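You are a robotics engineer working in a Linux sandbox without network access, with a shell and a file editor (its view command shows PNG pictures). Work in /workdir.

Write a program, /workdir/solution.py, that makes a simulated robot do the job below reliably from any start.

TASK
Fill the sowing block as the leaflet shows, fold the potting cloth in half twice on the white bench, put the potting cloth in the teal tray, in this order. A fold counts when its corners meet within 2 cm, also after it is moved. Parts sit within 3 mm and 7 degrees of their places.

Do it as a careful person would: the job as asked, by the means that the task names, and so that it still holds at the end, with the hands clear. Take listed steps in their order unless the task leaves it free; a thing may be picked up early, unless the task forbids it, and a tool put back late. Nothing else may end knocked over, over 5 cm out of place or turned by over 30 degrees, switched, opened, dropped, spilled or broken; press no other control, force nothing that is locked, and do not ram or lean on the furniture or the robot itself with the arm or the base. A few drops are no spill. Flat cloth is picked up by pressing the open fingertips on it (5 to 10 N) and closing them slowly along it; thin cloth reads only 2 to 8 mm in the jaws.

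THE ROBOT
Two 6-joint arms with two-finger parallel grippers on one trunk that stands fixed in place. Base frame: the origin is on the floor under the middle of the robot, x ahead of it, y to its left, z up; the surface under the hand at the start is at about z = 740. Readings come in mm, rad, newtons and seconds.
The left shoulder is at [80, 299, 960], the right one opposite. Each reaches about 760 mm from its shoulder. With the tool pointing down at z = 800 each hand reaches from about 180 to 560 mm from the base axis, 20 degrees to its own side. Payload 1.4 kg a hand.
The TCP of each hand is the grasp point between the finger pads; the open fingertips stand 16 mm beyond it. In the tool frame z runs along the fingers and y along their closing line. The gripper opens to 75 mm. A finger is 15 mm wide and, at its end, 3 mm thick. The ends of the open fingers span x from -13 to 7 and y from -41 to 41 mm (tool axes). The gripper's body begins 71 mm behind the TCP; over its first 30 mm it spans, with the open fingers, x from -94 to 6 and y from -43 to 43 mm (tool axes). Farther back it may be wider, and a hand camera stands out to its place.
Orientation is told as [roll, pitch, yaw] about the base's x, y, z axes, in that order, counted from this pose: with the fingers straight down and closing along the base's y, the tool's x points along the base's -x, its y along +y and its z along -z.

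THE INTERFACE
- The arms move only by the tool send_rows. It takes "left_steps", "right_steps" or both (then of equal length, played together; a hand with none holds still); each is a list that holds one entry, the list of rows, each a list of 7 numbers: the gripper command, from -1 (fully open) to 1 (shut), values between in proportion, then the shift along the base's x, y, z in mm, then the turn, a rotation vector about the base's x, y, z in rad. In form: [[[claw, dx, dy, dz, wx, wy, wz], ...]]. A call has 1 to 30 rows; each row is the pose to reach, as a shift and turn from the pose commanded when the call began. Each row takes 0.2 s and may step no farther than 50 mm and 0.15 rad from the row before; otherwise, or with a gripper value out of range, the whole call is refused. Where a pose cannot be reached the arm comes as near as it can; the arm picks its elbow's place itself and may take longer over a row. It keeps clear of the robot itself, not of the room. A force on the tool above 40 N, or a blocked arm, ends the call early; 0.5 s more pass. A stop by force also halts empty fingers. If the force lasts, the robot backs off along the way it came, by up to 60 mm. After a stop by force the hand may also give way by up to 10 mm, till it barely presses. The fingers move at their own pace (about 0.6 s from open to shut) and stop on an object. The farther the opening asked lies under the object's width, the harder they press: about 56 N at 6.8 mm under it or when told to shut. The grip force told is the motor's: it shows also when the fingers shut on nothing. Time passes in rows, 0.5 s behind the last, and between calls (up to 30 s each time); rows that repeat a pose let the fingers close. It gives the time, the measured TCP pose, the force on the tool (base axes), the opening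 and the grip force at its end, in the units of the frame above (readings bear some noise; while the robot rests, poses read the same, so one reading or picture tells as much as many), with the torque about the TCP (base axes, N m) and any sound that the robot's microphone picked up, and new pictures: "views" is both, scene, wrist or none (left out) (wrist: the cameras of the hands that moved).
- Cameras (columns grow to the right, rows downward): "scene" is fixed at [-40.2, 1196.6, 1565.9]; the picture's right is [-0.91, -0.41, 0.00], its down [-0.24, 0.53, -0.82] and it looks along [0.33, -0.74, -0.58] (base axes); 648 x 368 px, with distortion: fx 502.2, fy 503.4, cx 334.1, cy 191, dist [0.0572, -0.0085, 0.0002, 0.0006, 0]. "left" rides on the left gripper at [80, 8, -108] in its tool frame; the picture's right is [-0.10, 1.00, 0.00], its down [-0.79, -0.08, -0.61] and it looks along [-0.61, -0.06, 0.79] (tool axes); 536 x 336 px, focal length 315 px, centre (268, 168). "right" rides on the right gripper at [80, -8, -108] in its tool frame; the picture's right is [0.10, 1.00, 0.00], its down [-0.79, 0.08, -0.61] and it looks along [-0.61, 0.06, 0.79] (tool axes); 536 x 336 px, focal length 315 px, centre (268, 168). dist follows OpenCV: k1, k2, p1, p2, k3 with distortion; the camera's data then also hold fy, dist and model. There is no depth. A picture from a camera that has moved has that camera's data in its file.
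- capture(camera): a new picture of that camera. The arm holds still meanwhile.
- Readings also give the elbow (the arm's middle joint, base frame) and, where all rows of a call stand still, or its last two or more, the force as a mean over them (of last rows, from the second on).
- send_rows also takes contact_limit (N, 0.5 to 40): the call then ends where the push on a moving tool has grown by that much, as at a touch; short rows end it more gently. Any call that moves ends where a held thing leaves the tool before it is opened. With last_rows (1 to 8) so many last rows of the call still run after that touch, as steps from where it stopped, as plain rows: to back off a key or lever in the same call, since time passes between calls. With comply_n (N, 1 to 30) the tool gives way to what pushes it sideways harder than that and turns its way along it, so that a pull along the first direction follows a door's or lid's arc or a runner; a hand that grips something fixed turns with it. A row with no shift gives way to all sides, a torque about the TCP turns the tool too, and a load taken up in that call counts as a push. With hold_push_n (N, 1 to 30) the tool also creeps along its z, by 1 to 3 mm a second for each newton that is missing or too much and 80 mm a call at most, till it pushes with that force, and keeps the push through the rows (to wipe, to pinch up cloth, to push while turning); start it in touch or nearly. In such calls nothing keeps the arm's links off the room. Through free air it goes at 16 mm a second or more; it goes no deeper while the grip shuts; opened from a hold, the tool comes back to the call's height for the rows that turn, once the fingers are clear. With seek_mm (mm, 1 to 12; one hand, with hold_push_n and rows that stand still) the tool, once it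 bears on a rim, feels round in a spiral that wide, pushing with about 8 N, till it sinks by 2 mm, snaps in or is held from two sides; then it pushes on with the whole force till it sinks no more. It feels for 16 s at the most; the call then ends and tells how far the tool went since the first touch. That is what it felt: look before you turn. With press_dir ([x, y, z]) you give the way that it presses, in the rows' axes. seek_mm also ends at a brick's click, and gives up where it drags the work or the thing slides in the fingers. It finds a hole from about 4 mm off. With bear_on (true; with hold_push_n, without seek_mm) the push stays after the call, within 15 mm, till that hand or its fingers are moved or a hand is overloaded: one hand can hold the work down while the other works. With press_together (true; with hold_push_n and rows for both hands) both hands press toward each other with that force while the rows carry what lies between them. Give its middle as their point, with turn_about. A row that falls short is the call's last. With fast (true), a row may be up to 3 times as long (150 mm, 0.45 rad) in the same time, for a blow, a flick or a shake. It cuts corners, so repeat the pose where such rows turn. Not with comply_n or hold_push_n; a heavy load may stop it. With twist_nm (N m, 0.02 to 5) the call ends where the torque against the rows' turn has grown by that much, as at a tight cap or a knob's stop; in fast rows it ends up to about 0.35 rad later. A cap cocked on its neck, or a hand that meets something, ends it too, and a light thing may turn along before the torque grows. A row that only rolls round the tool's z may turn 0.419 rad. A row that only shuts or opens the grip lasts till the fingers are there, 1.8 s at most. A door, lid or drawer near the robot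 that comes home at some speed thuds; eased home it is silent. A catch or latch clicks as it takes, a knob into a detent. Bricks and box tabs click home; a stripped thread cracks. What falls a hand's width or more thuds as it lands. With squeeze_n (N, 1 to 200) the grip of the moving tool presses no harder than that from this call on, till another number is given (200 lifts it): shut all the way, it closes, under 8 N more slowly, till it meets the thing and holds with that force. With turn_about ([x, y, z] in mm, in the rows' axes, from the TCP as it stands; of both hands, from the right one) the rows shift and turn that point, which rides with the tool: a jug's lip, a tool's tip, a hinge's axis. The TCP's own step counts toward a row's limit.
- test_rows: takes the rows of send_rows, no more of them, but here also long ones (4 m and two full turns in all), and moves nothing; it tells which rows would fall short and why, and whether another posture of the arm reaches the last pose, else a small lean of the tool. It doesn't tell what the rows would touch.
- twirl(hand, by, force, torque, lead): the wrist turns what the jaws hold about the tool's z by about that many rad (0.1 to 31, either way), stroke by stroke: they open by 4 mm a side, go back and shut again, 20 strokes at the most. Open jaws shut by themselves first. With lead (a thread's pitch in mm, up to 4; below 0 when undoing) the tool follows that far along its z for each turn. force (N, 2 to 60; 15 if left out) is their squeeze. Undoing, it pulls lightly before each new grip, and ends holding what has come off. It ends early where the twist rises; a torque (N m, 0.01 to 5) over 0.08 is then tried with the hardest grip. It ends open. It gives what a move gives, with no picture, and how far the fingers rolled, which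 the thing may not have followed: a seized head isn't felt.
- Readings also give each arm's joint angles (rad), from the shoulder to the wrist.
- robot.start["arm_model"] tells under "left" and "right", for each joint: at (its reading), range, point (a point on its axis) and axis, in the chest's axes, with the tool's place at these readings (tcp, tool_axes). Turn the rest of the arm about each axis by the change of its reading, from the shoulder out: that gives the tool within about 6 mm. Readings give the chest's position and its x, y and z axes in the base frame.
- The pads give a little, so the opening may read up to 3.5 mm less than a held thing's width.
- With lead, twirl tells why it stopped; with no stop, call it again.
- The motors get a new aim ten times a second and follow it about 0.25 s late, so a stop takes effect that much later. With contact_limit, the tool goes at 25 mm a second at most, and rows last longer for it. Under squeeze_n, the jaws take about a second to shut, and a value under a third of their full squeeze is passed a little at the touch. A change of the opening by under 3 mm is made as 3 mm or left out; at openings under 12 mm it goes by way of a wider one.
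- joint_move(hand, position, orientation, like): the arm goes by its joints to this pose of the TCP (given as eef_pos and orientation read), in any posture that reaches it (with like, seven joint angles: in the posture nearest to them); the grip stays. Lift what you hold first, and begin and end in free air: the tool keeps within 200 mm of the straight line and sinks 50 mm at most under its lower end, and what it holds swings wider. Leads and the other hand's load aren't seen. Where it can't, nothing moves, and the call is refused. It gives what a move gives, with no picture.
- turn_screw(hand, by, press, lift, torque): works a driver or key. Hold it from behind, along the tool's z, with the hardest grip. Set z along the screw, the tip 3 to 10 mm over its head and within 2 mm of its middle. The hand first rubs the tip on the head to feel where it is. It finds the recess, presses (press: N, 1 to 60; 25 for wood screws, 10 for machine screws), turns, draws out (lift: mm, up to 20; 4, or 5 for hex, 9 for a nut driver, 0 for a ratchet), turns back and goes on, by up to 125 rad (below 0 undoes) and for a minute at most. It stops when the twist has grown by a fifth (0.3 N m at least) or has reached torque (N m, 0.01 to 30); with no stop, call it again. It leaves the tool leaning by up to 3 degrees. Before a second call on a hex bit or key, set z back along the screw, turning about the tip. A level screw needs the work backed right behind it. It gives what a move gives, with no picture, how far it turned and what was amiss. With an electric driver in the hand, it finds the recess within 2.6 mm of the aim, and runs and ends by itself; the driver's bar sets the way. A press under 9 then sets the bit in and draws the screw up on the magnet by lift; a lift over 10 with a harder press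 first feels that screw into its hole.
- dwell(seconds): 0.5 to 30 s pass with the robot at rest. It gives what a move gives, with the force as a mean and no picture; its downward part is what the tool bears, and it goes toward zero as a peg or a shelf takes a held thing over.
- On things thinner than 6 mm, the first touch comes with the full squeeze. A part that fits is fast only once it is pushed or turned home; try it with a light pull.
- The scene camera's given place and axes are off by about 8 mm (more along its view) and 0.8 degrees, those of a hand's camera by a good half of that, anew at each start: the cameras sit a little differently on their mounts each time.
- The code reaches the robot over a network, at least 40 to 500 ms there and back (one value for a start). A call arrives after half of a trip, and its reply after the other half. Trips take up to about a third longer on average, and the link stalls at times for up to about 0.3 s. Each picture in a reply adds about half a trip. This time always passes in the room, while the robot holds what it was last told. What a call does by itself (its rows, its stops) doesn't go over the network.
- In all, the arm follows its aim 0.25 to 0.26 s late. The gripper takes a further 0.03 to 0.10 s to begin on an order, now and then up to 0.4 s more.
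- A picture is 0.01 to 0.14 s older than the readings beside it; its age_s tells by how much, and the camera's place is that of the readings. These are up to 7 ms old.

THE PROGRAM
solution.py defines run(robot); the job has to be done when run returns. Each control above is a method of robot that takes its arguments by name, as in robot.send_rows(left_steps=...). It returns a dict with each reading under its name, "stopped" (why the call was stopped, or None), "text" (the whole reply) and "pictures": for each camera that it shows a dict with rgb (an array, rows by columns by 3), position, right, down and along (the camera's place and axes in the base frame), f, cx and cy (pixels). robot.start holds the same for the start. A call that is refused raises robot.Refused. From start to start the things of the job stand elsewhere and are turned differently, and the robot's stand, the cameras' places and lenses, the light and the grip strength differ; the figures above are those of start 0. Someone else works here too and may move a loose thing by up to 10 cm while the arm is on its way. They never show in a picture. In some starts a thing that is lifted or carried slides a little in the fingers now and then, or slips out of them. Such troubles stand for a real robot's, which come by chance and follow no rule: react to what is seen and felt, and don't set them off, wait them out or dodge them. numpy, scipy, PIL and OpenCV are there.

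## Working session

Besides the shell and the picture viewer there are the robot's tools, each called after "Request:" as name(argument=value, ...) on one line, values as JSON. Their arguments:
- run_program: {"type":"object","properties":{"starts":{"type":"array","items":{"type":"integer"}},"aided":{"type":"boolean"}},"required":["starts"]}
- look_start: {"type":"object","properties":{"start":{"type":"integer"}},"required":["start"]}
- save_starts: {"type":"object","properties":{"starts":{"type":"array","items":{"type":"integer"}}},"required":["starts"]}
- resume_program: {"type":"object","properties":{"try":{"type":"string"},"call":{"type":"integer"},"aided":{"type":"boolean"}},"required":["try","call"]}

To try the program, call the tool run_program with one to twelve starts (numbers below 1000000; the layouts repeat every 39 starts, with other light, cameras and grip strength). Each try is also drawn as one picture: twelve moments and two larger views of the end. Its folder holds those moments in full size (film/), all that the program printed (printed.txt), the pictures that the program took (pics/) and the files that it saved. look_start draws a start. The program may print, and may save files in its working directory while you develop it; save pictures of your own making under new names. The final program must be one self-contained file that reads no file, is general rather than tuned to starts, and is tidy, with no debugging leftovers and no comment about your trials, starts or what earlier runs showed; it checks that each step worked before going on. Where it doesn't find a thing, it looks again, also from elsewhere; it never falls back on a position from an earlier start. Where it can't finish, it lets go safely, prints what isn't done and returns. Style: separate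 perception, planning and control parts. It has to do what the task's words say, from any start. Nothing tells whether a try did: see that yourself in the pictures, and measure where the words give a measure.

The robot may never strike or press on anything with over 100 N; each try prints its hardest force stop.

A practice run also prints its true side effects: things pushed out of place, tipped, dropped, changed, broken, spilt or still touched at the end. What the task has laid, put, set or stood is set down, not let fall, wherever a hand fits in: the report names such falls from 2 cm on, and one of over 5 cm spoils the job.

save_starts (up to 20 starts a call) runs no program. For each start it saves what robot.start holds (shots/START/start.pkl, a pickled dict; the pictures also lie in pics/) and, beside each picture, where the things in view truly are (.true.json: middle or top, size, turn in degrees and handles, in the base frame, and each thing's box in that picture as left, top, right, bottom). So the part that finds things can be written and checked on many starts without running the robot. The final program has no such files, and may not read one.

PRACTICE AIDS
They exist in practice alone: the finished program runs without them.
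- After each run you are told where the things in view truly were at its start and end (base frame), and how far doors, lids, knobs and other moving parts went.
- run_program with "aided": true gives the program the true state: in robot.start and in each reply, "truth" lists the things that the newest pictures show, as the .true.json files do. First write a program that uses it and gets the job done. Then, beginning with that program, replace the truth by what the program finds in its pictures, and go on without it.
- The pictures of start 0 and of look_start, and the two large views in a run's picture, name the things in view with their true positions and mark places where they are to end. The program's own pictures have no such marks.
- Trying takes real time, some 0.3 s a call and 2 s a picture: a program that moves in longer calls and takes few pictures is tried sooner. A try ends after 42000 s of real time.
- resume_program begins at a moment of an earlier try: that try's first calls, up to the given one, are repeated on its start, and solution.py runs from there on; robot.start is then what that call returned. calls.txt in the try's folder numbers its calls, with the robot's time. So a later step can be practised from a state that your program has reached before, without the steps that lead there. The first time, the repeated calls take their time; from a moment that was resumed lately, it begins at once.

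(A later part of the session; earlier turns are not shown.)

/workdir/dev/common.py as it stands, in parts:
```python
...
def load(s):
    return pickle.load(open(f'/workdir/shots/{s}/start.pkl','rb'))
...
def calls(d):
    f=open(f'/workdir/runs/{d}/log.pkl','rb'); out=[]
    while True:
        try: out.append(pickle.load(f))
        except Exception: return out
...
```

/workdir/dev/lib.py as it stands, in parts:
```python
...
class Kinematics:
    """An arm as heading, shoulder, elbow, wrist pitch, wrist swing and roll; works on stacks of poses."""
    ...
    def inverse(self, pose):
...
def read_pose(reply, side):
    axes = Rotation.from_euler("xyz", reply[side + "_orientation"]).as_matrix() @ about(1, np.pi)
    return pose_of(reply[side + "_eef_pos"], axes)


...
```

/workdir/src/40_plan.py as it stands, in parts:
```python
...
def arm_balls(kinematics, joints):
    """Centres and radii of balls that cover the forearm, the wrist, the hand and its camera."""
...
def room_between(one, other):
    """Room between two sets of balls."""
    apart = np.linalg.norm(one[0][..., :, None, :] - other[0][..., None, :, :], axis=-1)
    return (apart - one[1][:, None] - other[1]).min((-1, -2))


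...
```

View /workdir/view/a.png

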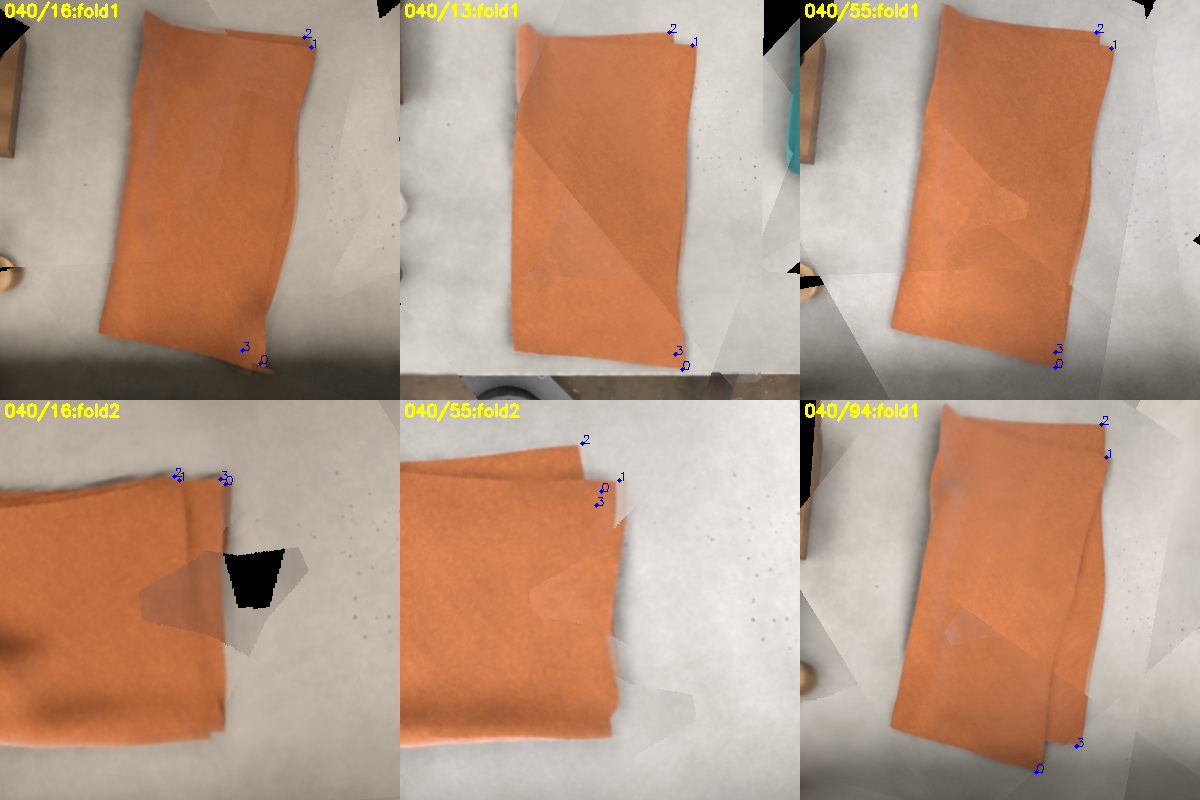

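```bash
cd /workdir/dev
cat > t46.py <<'EOF'
from common import *; from lib import *
L=calls('040_start12'); st=L[0][2]; K=[Kinematics(st,s) for s in ('left','right')]
for i in (49,50,54):
    r=L[i][2]; q=[k.inverse(read_pose(r,s)) for k,s in zip(K,('left','right'))]; (a,ra),(b,rb)=[arm_balls(k,j) for k,j in zip(K,q)]
    d=np.linalg.norm(a[:,None]-b,axis=2)-ra[:,None]-rb; o=np.argsort(d.ravel())[:4]; print(i,L[i][0],[(divmod(int(k),len(rb)),round(d.ravel()[k])) for k in o],q[0],q[1],[l[:150] for l in r['text'].split('\n') if 'reach' in l])
B,F=pickle.load(open('armarm.pkl','rb')); c=[room_between(arm_balls(K[0],b[1]),arm_balls(K[1],b[2])) for b in B]; print(np.percentile(c,[0,10,50,90,100]))
EOF
python3 t46.py
```

```text
49 dwell [((8, 12), 23), ((8, 11), 32), ((4, 12), 50), ((0, 12), 53)] [-1.02  0.86  0.53  1.21 -0.03 -1.04] [ 0.08  0.85  0.55  1.29 -0.08  0.19] []Traceback (most recent call last):
  File "/workdir/dev/t46.py", line 4, in <module>
    r=L[i][2]; q=[k.inverse(read_pose(r,s)) for k,s in zip(K,('left','right'))]; (a,ra),(b,rb)=[arm_balls(k,j) for k,j in zip(K,q)]
                            ~~~~~~~~~^^^^^
  File "/workdir/dev/lib.py", line 630, in read_pose
    axes = Rotation.from_euler("xyz", reply[side + "_orientation"]).as_matrix() @ about(1, np.pi)
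                                      ~~~~~^^^^^^^^^^^^^^^^^^^^^^^
KeyError: 'left_orientation'
```

```bash
cd /workdir && wc -l src/*.py && cat src/00_head.py src/10_things.py
```

```text
  152 src/00_head.py
  122 src/10_things.py
   90 src/12_parts.py
  315 src/20_see.py
  111 src/25_seeparts.py
  135 src/40_plan.py
  161 src/44_grasps.py
  149 src/46_folds.py
  161 src/60_control.py
   38 src/64_press.py
  197 src/70_survey.py
  172 src/74_fill.py
   42 src/78_fold.py
 1845 total
"""Fill the sowing block, fold the potting cloth twice and put it in the teal tray.

Lengths are in mm and angles in rad. Poses are 4x4 matrices, in the base frame unless said otherwise.
The file runs from geometry and the models of the things through perception, planning and control to the job.
"""
import itertools
from dataclasses import dataclass

import cv2
import numpy as np
from scipy.optimize import least_squares
from scipy.spatial.transform import Rotation

DEG = np.pi / 180
UP = np.array([0.0, 0.0, 1.0])


class Failure(Exception):
    """A step that did not work."""


# ======================================================================================================
# Geometry
# ======================================================================================================

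def rot(vector):
    return Rotation.from_rotvec(vector).as_matrix()


def rotvec(matrix):
    return Rotation.from_matrix(matrix).as_rotvec()


def unit(vectors):
    return vectors / np.maximum(np.linalg.norm(vectors, axis=-1, keepdims=True), 1e-9)


def wrap(angle):
    return (angle + np.pi) % (2 * np.pi) - np.pi


def heading(vector):
    return np.arctan2(vector[..., 1], vector[..., 0])


def grid_of(*axes):
    """All combinations of the values on the axes, one to a row."""
    return np.stack(np.meshgrid(*axes, indexing="ij"), -1).reshape(-1, len(axes)).astype(float)


def about(axis, angles):
    """Turns about a coordinate axis, for one angle or an array of them."""
    i, j = (axis + 1) % 3, (axis + 2) % 3
    turns = np.zeros(np.shape(angles) + (3, 3))
    turns[..., axis, axis] = 1
    turns[..., i, i] = turns[..., j, j] = np.cos(angles)
    turns[..., j, i] = np.sin(angles)
    turns[..., i, j] = -np.sin(angles)
    return turns


def pose_of(position, axes=np.eye(3)):
    position = np.asarray(position, float)
    pose = np.zeros(np.broadcast_shapes(position.shape[:-1], axes.shape[:-2]) + (4, 4))
    pose[..., :3, :3], pose[..., :3, 3], pose[..., 3, 3] = axes, position, 1
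    return pose


def apply(pose, points):
    """Points given in the pose's frame, in the outer frame; a stack of poses gives a stack of points."""
    points = np.asarray(points, float)
    origin = pose[..., :3, 3] if points.ndim == 1 else pose[..., None, :3, 3]
    return points @ np.swapaxes(pose[..., :3, :3], -1, -2) + origin


def nudged(pose, twist):
    """The pose shifted by twist[:3] and turned about its own origin by twist[3:], in outer axes."""
    return pose_of(pose[..., :3, 3] + twist[..., :3], rot(twist[..., 3:]) @ pose[..., :3, :3])


def twist_between(start, end):
    turn = end[..., :3, :3] @ np.swapaxes(start[..., :3, :3], -1, -2)
    return np.concatenate([end[..., :3, 3] - start[..., :3, 3], rotvec(turn)], -1)


def shifted(pose, shift):
    return pose_of(pose[..., :3, 3] + shift, pose[..., :3, :3])


def tool_pose(position, yaw=0.0, tilt=0.0, lean=0.0):
    """Fingers down and closing across the yaw; tilt points them ahead, lean to the left."""
    return pose_of(position, about(2, yaw) @ about(0, lean) @ about(1, np.pi - np.asarray(tilt)))


def poses_between(start, end, step, turn=0.11):
    """Evenly spaced poses after start up to end."""
    twist = twist_between(start, end)
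    size = np.linalg.norm(twist.reshape(-1, 2, 3), axis=2) / [step, turn]
    return np.array([nudged(start, twist * share) for share in np.linspace(0, 1, int(size.max()) + 2)[1:]])


class Kinematics:
    """An arm as heading, shoulder, elbow, wrist pitch, wrist swing and roll; works on stacks of poses."""

    LIMITS = np.array([[-2.4, 2.4], [-1.45, 1.95], [0.36, 2.7], [-1.2, 1.72], [-1.45, 1.45], [-1.93, 1.93]])

    def __init__(self, start, side):
        model = start["arm_model"][side]
        points, axes = np.array(model["point"]), np.array(model["axis"])
        wrist = points[5] + axes[5] * ((points[6] - points[5]) @ axes[5])
        self.base = np.array(start["chest position"]) + [points[0, 0], points[0, 1], points[1, 2]]
        self.setback = np.linalg.norm((points[1] - points[0])[:2])
        self.links = np.linalg.norm([points[3] - points[1], points[4] - points[3], wrist - points[4]], axis=1)
        self.hand = np.array(model["tool_axes"]) @ (model["tcp"] - wrist)

    def chain(self, joints):
        """The places of shoulder, elbow, wrist pitch joint and wrist centre."""
        pitch = np.cumsum(joints[..., 1:4], -1)
        zero = np.zeros_like(pitch[..., :1])
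        out = self.setback + np.cumsum(np.concatenate([zero, self.links * np.sin(pitch)], -1), -1)
        up = np.cumsum(np.concatenate([zero, self.links * np.cos(pitch)], -1), -1)
        return self.base + np.stack([out * np.cos(joints[..., :1]), out * np.sin(joints[..., :1]), up], -1)

    def forward(self, joints):
        axes = (about(2, joints[..., 0]) @ about(1, joints[..., 1:4].sum(-1))
                @ about(0, joints[..., 4]) @ about(2, joints[..., 5]))
        return pose_of(self.chain(joints)[..., 3, :] + axes @ self.hand, axes)

    def inverse(self, pose):
        wrist = apply(pose, -self.hand) - self.base
        bearing = heading(wrist)
        axes = about(2, -bearing) @ pose[..., :3, :3]
        pitch = np.arctan2(axes[..., 0, 2], axes[..., 2, 2]) % (2 * np.pi)
        swing = -np.arcsin(np.clip(axes[..., 1, 2], -1, 1))
        roll = np.arctan2(axes[..., 1, 0], axes[..., 1, 1])
        upper, fore, last = self.links
        out = np.hypot(wrist[..., 0], wrist[..., 1]) - self.setback - last * np.sin(pitch)
        up = wrist[..., 2] - last * np.cos(pitch)
        elbow = np.arccos(np.clip((out**2 + up**2 - upper**2 - fore**2) / (2 * upper * fore), -1, 1))
        shoulder = np.arctan2(out, up) - np.arctan2(fore * np.sin(elbow), upper + fore * np.cos(elbow))
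        return np.stack([bearing, shoulder, elbow, pitch - shoulder - elbow, swing, roll], -1)

    def levers(self, joints):
        """How hard the hand's weight turns each joint, in units of a 300 mm lever."""
        pose, chain = self.forward(joints), self.chain(joints)
        arms = apply(pose, [-44.0, 0.0, -130.0])[..., None, :] - chain
        plane = about(2, joints[..., 0])
        swing_axis = (plane @ about(1, joints[..., 1:4].sum(-1)))[..., 0]
        axes = np.stack([plane[..., 1]] * 3 + [swing_axis], -2)
        levers = np.zeros(joints.shape)
        levers[..., 1:5] = (np.cross(arms, -UP) * axes).sum(-1) / 300
        return levers


# ======================================================================================================
# The things: hand, block and parts
# ======================================================================================================

BENCH = 740.0
TRUNK_MIDDLE, TRUNK_HALF = np.array([0.0, 0.0, 827.0]), np.array([160.0, 430.0, 33.0])


def line_points(start, end, step):
    """Points along a line, away from its ends, and its direction at each."""
    start, end = np.asarray(start, float), np.asarray(end, float)
    count = max(2, int(np.linalg.norm(end - start) / step))
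    shares = np.arange(1, count + 1)[:, None] / (count + 1)
    return start + (end - start) * shares, np.tile(unit(end - start), (count, 1))


def box_distance(points, half):
    """Distance from points to a box around the origin; below zero inside."""
    beyond = np.abs(points) - half
    return np.linalg.norm(np.maximum(beyond, 0), axis=-1) + np.minimum(beyond.max(-1), 0)


def joined(pieces):
    return tuple(np.concatenate(column) for column in zip(*pieces))


class Hand:
    """The gripper's shape in the tool frame."""

    OPEN = 75.0
    TIP = 16.0
    FINGER_OUTLINE = np.array([[6.4, 23, -50], [6, 7.2, -11.3], [5.9, 2.4, 16], [5, 0, 16], [-5.2, 0, 16],
                               [-17.2, 0, 2.9], [-40.7, 0, -33]])

    @classmethod
    def outline(cls, gap):
        corners = [(cls.FINGER_OUTLINE + [0, gap / 2, 0]) * [1, side, 1] for side in (1, -1)]
        return joined(line_points(a, b, 2.5) for finger in corners for a, b in zip(finger, finger[1:]))

    @classmethod
    def hulls(cls, gap):
        """Convex pieces that together cover what the hand's own camera sees of it."""
        tip = [[6, 0, 16], [6, 2.4, 16], [-5.2, 0, 16], [-17.2, 0, 2.9], [6, 7.2, -11.3], [6, 0, -11.3], [-27, 0, -12]]
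        root = [[6, 7.2, -11.3], [6, 0, -11.3], [-27, 0, -12], [6.4, 23, -50], [6.4, 24, -70], [6, 0, -70], [-65, 0, -70]]
        plate = grid_of([8, -30], [-70, 70], [-63, -75])
        return [(np.array(piece) + [0, gap / 2, 0]) * [1, side, 1] for piece in (tip, root) for side in (1, -1)] + [plate]

    @classmethod
    def balls(cls, gap):
        """Rows of x, y, z and radius that fill the fingers, the body and the camera."""
        rows = []
        for z in (14.5, 9, 2, -6, -15, -25, -36, -48, -58):
            back = np.interp(z, [-47, -33, -14, 4, 16], [-88, -58, -38, -19, -7])
            radius = np.interp(z, [-50, -11, 16], [23, 7.2, 2.6]) / 2
            for x in np.linspace(back + radius, 6 - radius, int((6 - back) / (4 + radius)) + 1):
                rows += [[x, side * (gap / 2 + radius), z, radius] for side in (1, -1)]
        rows += [[x, y, -77, 15] for x in (-82, -57, -32, -7) for y in (-42, -14, 14, 42)]
        rows += [[x, 0, -122, 9] for x in (0, 18, 36, 54, 72)]
        return np.array(rows + [[90, 0, -122, 24], [-44, 0, -115, 36], [-44, 0, -185, 70]])

    @classmethod
    def on_tips(cls, tips, axes):
        """Tool poses with the fingers' ends over the given points and their lowest corner at that height."""
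        corners = apply(pose_of(np.zeros(3), axes), grid_of([-5.2, 5.9], [-4, 4], [0]))
        return pose_of(tips - axes[..., 2] * cls.TIP - corners[..., 2].min(-1)[..., None] * UP, axes)


class Block:
    """The sowing block. Its frame lies in the middle of its top, with y toward the colour marks."""

    HALF = np.array([128.0, 58.0])
    HEIGHT = 28.0
    TOP = BENCH + HEIGHT
    CHAMFER = 1.2
    HOLE_DEPTH = 18.0
    HOLES = np.array([[x, y, 0.0] for y in (30, -30) for x in (-102, -51, 0, 51, 102)])
    BORES = np.array([24, 24, 24, 24, 24, 38, 32, 28, 31, 26]) / 2
    CORNERS = np.c_[HALF * [[-1, -1], [1, -1], [1, 1], [-1, 1]], np.zeros(4)]

    @classmethod
    def outline(cls, eye):
        """The edges seen from a point: points and directions."""
        pieces = []
        for a, b in zip(cls.CORNERS, np.roll(cls.CORNERS, -1, 0)):
            pieces.append(line_points(a, b, 4))
            if (eye - a) @ np.cross(b - a, UP) > 0:
                pieces.append(line_points(a - cls.HEIGHT * UP, b - cls.HEIGHT * UP, 4))
        for hole in cls.HOLES[:5]:
            mark = hole + [[-12, 16.5, 0.2], [12, 16.5, 0.2], [12, 25, 0.2], [-12, 25, 0.2]]
            pieces += [line_points(a, b, 3) for a, b in zip(mark, np.roll(mark, -1, 0))]
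        turns = about(2, np.arange(32) * np.pi / 16)
        for hole, bore in zip(cls.HOLES, cls.BORES):
            inner = hole + turns[..., 0] * bore - cls.CHAMFER * UP
            covered = ((eye - inner) * turns[..., 0]).sum(1) > (eye - inner)[:, 2]
            pieces.append((np.where(covered[:, None], hole + turns[..., 0] * (bore + cls.CHAMFER), inner), turns[..., 1]))
        return joined(pieces)

    @classmethod
    def hull(cls):
        return np.r_[cls.CORNERS, cls.CORNERS - cls.HEIGHT * UP]

    @classmethod
    def distance(cls, points):
        """Distance from points in the block's frame to its body."""
        return box_distance(points + cls.HEIGHT / 2 * UP, np.r_[cls.HALF, cls.HEIGHT / 2])


class Cloth:
    """The potting cloth, by half its size: open, folded once and folded twice. Folds lie at -x of its frame."""

    TOP = BENCH + 1
    OPEN, STRIP, PACKET = np.array([171.0, 162.0]), np.array([84.0, 162.0]), np.array([81.0, 85.0])


class Tray:
    """The teal tray. Its frame lies on the bench under its middle."""

    INNER = np.array([107.0, 117.0])
    OUTER = INNER + 4
    FLOOR, RIM = BENCH + 4, BENCH + 25
```

```bash
cd /workdir && cat src/46_folds.py src/64_press.py src/78_fold.py
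```

```text
# ======================================================================================================
# Planning: work on the cloth
# ======================================================================================================

def frame_at(position, yaw):
    """A level pose on the open cloth's top."""
    position = np.asarray(position, float)
    return pose_of(np.concatenate([position[..., :2], np.full(position.shape[:-1] + (1,), Cloth.TOP)], -1), about(2, yaw))


def border_of(low, high, count=7):
    """Points around a level rectangle."""
    points = grid_of(np.linspace(low[0], high[0], count), np.linspace(low[1], high[1], count), [0])
    return points[(np.isin(points[:, 0], (low[0], high[0]))) | np.isin(points[:, 1], (low[1], high[1]))]


class Site:
    """The bench's front edge and the things around the cloth: the filled block, the tray and the leaflet behind the block."""

    def __init__(self, edge, block, tray):
        self.edge, self.tray = edge, tray
        leaning = pose_of([block[0, 3] + 80, 0, BENCH], about(1, 20 * DEG)) @ pose_of([100, 330, 100])
        self.boxes = {"block": (block, np.r_[Block.HALF, 72]), "tray": (tray, np.r_[Tray.OUTER, Tray.RIM - BENCH]),
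                      "leaflet": (leaning, np.array([100, 400, 200]))}

    def room(self, points, names=None):
        distances = [box_distance(apply(np.linalg.inv(pose), points), half)
                     for name, (pose, half) in self.boxes.items() if names is None or name in names]
        return np.minimum.reduce(distances)

    def strains(self, rig, tools, gap, names=None):
        """How far tool poses go past the comfortable limits of an arm and its surroundings; 2 is too far."""
        kinematics, joints = rig.kinematics, rig.joints_for(tools, 1)
        miss = np.linalg.norm(rig.tool(joints)[..., :3, 3] - tools[..., :3, 3], axis=-1)
        past = np.maximum(kinematics.LIMITS[:, 0] + [0.05, 0.05, 0.2, 0.05, 0.05, 0.07] - joints, joints - kinematics.LIMITS[:, 1] + 0.06)
        balls = Hand.balls(gap)
        balls = balls[balls[:, 2] < -10][::3]
        centres = apply(tools, balls[:, :3])
        room = np.minimum(self.room(centres, names), centres[..., 2] - BENCH + 6) - balls[:, 3]
        others = np.stack([(miss - 4) / 3, (14 - body_clearance(kinematics, joints, gap)) / 4, (12 - room.min(-1)) / 4], -1)
        return np.maximum(np.concatenate([past / [0.02, 0.02, 0.08, 0.025, 0.02, 0.025], others], -1), 0), joints


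def best_values(rate, seeds, steps):
    """Least squares over stacked trials; rate gives strains and dislikes. Returns values and their worst strain."""
    def misses(trials):
        return np.concatenate([part.reshape(len(trials), -1) for part in rate(trials)], 1)

    def slopes(values):
        table = misses(values + np.r_[np.zeros((1, len(steps))), np.diag(steps * 0.02)])
        return (table[1:] - table[0]).T / (steps * 0.02)

    fits = [least_squares(lambda values: misses(values[None])[0], seed, slopes, x_scale=steps, max_nfev=40, ftol=1e-3) for seed in seeds]
    values = min(fits, key=lambda fit: fit.cost).x
    return values, rate(values[None])[0].max()


class Fold:
    """Both hands pinch up a ridge across the cloth, lift it till the two halves hang, and lay these down trailing.

    The ridge's frame has y along the ridge and x toward the half that ends on top. The values of a plan are the
    place and yaw of that frame at the end and, for both hands, the tilt along the ridge at the pinch and
    afterwards, and the lean toward the trailing cloth when lifted, at touchdown and at the end.
    """

    SKIM, RELEASE = 50.0, 35.0

    def __init__(self, site, rigs, spots, facings, gaps, trailing, half):
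        self.site, self.rigs, self.gaps, self.half = site, rigs, gaps, half
        along = unit(np.cross(spots[0] - spots[1], UP))
        self.ridge = frame_at(np.mean(spots, 0), heading(along * np.sign(along @ trailing)))
        self.offsets = apply(np.linalg.inv(self.ridge), spots)[:, 1]
        self.yaws = np.sign(self.offsets) * facings * 90 * DEG
        hang = half[0] - 24
        high, slope = hang + 45, 20 + (hang - 47) / np.tan(37 * DEG)
        self.touchdown = slope + self.SKIM + 10
        # Share of the way to the laying frame, x in it, height, step apart, share of the second tilt and of the three leans.
        self.stations = np.array([
            [0, 0, 110, 40, 0, 0, 0, 0], [0, 0, 45, 0, 0, 0, 0, 0], [0, 0, 0, 0, 0, 0, 0, 0], [0, 0, high, 0, 0.2, 1, 0, 0],
            [1, self.touchdown, high, 0, 1, 0, 1, 0], [1, self.touchdown, hang + 10, 0, 1, 0, 1, 0],
            [1, slope + self.SKIM, hang - 20, 0, 1, 0, 0.9, 0.1], [1, slope, hang - 25, 0, 1, 0, 0.7, 0.3],
            [1, 20, 22, 0, 1, 0, 0, 1], [1, 0, 8, 0, 1, 0, 0, 1]])

    def between(self, first, counts):
        """So many stations on each leg from the given station on."""
        legs = zip(self.stations[first:], self.stations[first + 1:], counts)
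        return np.concatenate([np.linspace(start, end, count + 1)[1:] for start, end, count in legs])

    def frames(self, values, stations):
        start, share = np.r_[self.ridge[:2, 3], heading(self.ridge[:3, 0])], stations[:, 0]
        end = values[..., None, :3] + about(2, values[..., 2])[..., None, :, 0] * (stations[:, 1] / np.maximum(share, 1e-9))[:, None]
        turn = wrap(end[..., 2] - start[2])
        frames = frame_at(start + (end - start) * share[:, None], start[2] + turn * share)
        return shifted(frames, stations[:, 2:3] * UP)

    def tools(self, values, stations):
        frames, courses = self.frames(values, stations), []
        for hand, (offset, yaw) in enumerate(zip(self.offsets, self.yaws)):
            tilts, leans = values[..., 3 + hand:7:2], values[..., 7 + hand::2]
            tilt = tilts[..., :1] + (tilts[..., 1:] - tilts[..., :1]) * stations[:, 4]
            axes = frames[..., :3, :3] @ about(1, -leans @ stations[:, 5:].T) @ about(2, yaw) @ about(1, np.pi - tilt)
            tips = frames[..., :3, 3] + frames[..., :3, 1] * (offset + np.sign(offset) * stations[:, 3:4])
            courses.append(Hand.on_tips(tips, axes))
        return courses

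    def leaving(self, tool):
        """The way out of the laid cloth: back along the fingers, then up."""
        back = tool @ pose_of([0, 0, -self.RELEASE])
        return np.stack([back, shifted(back, 85 * UP)], -3)

    def strains(self, values):
        stations = np.r_[self.stations[:1], self.between(0, (1, 1, 2, 5, 1, 1, 1, 2, 1))]
        parts, balls = [], []
        for rig, gap, tools in zip(self.rigs, self.gaps, self.tools(values, stations)):
            strains, joints = self.site.strains(rig, np.concatenate([tools, self.leaving(tools[:, -1])], 1), gap)
            parts.append(strains)
            balls.append(arm_balls(rig.kinematics, joints))
        frames, width = self.frames(values, stations), self.half[1]
        hanging = apply(frames[:, 4:10], grid_of([0], np.linspace(-width, width, 7), [35 - self.stations[3, 2]]))
        swept = apply(frames[:, -1], border_of([-10, -width], [self.touchdown + 15, width], 9))
        laid = apply(frames[:, -1], border_of([-10, -width], [self.half[0] - 10, width], 2))
        cloth = [(18 - room_between(*balls)) / 4, (25 - self.site.room(hanging, ("block", "leaflet"))) / 10,
                 (6 - self.site.room(swept)) / 12, (self.site.edge + 4 - laid[..., 0]) / 8, (self.site.edge - 10 - swept[..., 0]) / 25]
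        return np.concatenate([np.maximum(part, 0).reshape(len(values), -1) for part in parts + cloth], 1)

    def plan(self, liked, leeway, steadiness):
        """The values nearest to the liked ones that the arms can carry out; steadiness is the leeway between the two tilts."""
        def rate(values):
            return self.strains(values), np.c_[(values - liked) / leeway, (values[:, 5:7] - values[:, 3:5]) / steadiness]

        self.values, strain = best_values(rate, liked + leeway * np.array([[0], [0.7], [-0.7]]), leeway)
        return strain


def first_fold(site, rigs, cloth):
    """Across the open cloth's middle, with the far half ending below and the strip pointing away from the robot."""
    spots = apply(cloth, [[0, 130, 0], [0, -130, 0]])
    fold = Fold(site, rigs, spots, np.array([-1, 1]), (48, 48), -cloth[:3, 0], Cloth.OPEN)
    liked = np.r_[max(site.edge + 165, 410), cloth[1, 3] + 75, np.array([-92, 12, 12, 12, 12, 0, 0, 0, 0, 15, 15]) * DEG]
    return fold, fold.plan(liked, np.r_[25, 60, np.array([9, 10, 10, 15, 15, 15, 15, 15, 15, 20, 20]) * DEG], 10 * DEG)


def second_fold(site, rigs, strip, spots):
    """Across the strip's middle, laid toward the robot."""
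    fold = Fold(site, rigs, spots, np.array([-1, -1]), (56, 48), strip[:3, 1], 2 * Cloth.PACKET / [1, 2])
    liked = np.r_[max(site.edge + 30, 310), strip[1, 3], np.array([0, 24, 24, 24, 24, 0, 0, 0, 0, 36, 36]) * DEG]
    return fold, fold.plan(liked, np.r_[40, 40, np.array([20, 6, 6, 8, 8, 15, 15, 15, 15, 8, 8]) * DEG], 3 * DEG)


class Press:
    """Fingertips that bear on cloth with a set force, from tool poses on it."""

    def __init__(self, body, tools, force):
        self.body, self.force = body, force
        above = {arm: shifted(tool, 10 * UP) for arm, tool in tools.items()}
        body.follow_all({arm: [tool] for arm, tool in above.items()}, 18, rest=1)
        for arm, tool in above.items():
            body.settle(arm, tool, Hand.TIP * UP, 1.0, 4)
        body.follow_all({arm: [tool] for arm, tool in tools.items()}, 6, touching=True)
        self.joints = {arm: arm.wanted for arm in tools}
        self.bear(force, rest=2)

    def bear(self, force, gaps=None, rest=0):
        ways = {arm: np.linspace(arm.wanted, joints + arm.bearing(joints, force), 6)[1:] for arm, joints in self.joints.items()}
        self.body.play(ways, gaps, rest, touching=True)

    def slide(self, arm, tools, gap=None):
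        """Take the cloth along through closely spaced tool poses."""
        way = arm.rig.joints_for(tools)
        way += self.joints[arm] - way[0]
        done = self.body.play({arm: way + arm.bearing(way, self.force)}, None if gap is None else {arm: gap}, rest=2, touching=True)
        self.joints[arm] = way[-1] if done else arm.joints
        return done

    def pinch(self):
        """Shut the fingers slowly. The cloth shifts in them as it buckles, which may end a call; then they go on."""
        for _ in range(4):
            count = max(1, int(min(arm.opening for arm in self.joints) / 7))
            ways = {arm: np.tile(joints + arm.bearing(joints, self.force), (count, 1)) for arm, joints in self.joints.items()}
            if self.body.play(ways, dict.fromkeys(ways, 0.0), rest=3, touching=True, squeeze_n=200):
                break
            self.bear(self.force, {arm: arm.gap for arm in ways}, rest=1)

    def ease(self):
        self.bear(0.0)


class Folding:
    """Folds the cloth twice and takes it to the tray."""

    HOLDING = 0.7

    def __init__(self, workplace):
        self.workplace, self.body = workplace, workplace.body
        self.rigs = [arm.rig for arm in self.body.arms]
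        self.site = None

    def hover(self, fold):
        """Bring both hands above their spots, one after the other."""
        tools = fold.tools(fold.values, fold.stations[:2])
        for arm in self.body.arms:
            self.workplace.park(arm)
        for arm, course, gap in zip(self.body.arms, tools, fold.gaps):
            self.body.travel(arm, arm.rig.joints_for(course[0]), gap)
        self.body.follow_all({arm: course[1:] for arm, course in zip(self.body.arms, tools)}, 20)

    def carry_out(self, fold, force):
        arms = self.body.arms

        def courses(stations):
            return dict(zip(arms, fold.tools(fold.values, stations)))

        self.hover(fold)
        press = Press(self.body, {arm: course[0] for arm, course in courses(fold.stations[2:3]).items()}, force)
        press.pinch()
        press.ease()
        lift = fold.between(2, (12,))
        self.body.follow_all(courses(lift[:1]), 8, touching=True, rest=1)
        SHOT('pinched')  # DEV
        if min(arm.gap for arm in arms) < self.HOLDING:
            raise Failure("a hand missed the cloth")
        self.body.follow_all(courses(np.r_[lift[1:], fold.between(3, (22,))]), 45)
        SHOT('hang')  # DEV
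        self.body.follow_all(courses(fold.between(4, (3, 3, 4, 12, 3))), 45)
        SHOT('laid')  # DEV
        self.body.play({arm: arm.wanted[None] for arm in arms}, dict.fromkeys(arms, 25.0), rest=1, touching=True)
        self.body.follow_all({arm: fold.leaving(arm.goal) for arm in arms}, 12)
```

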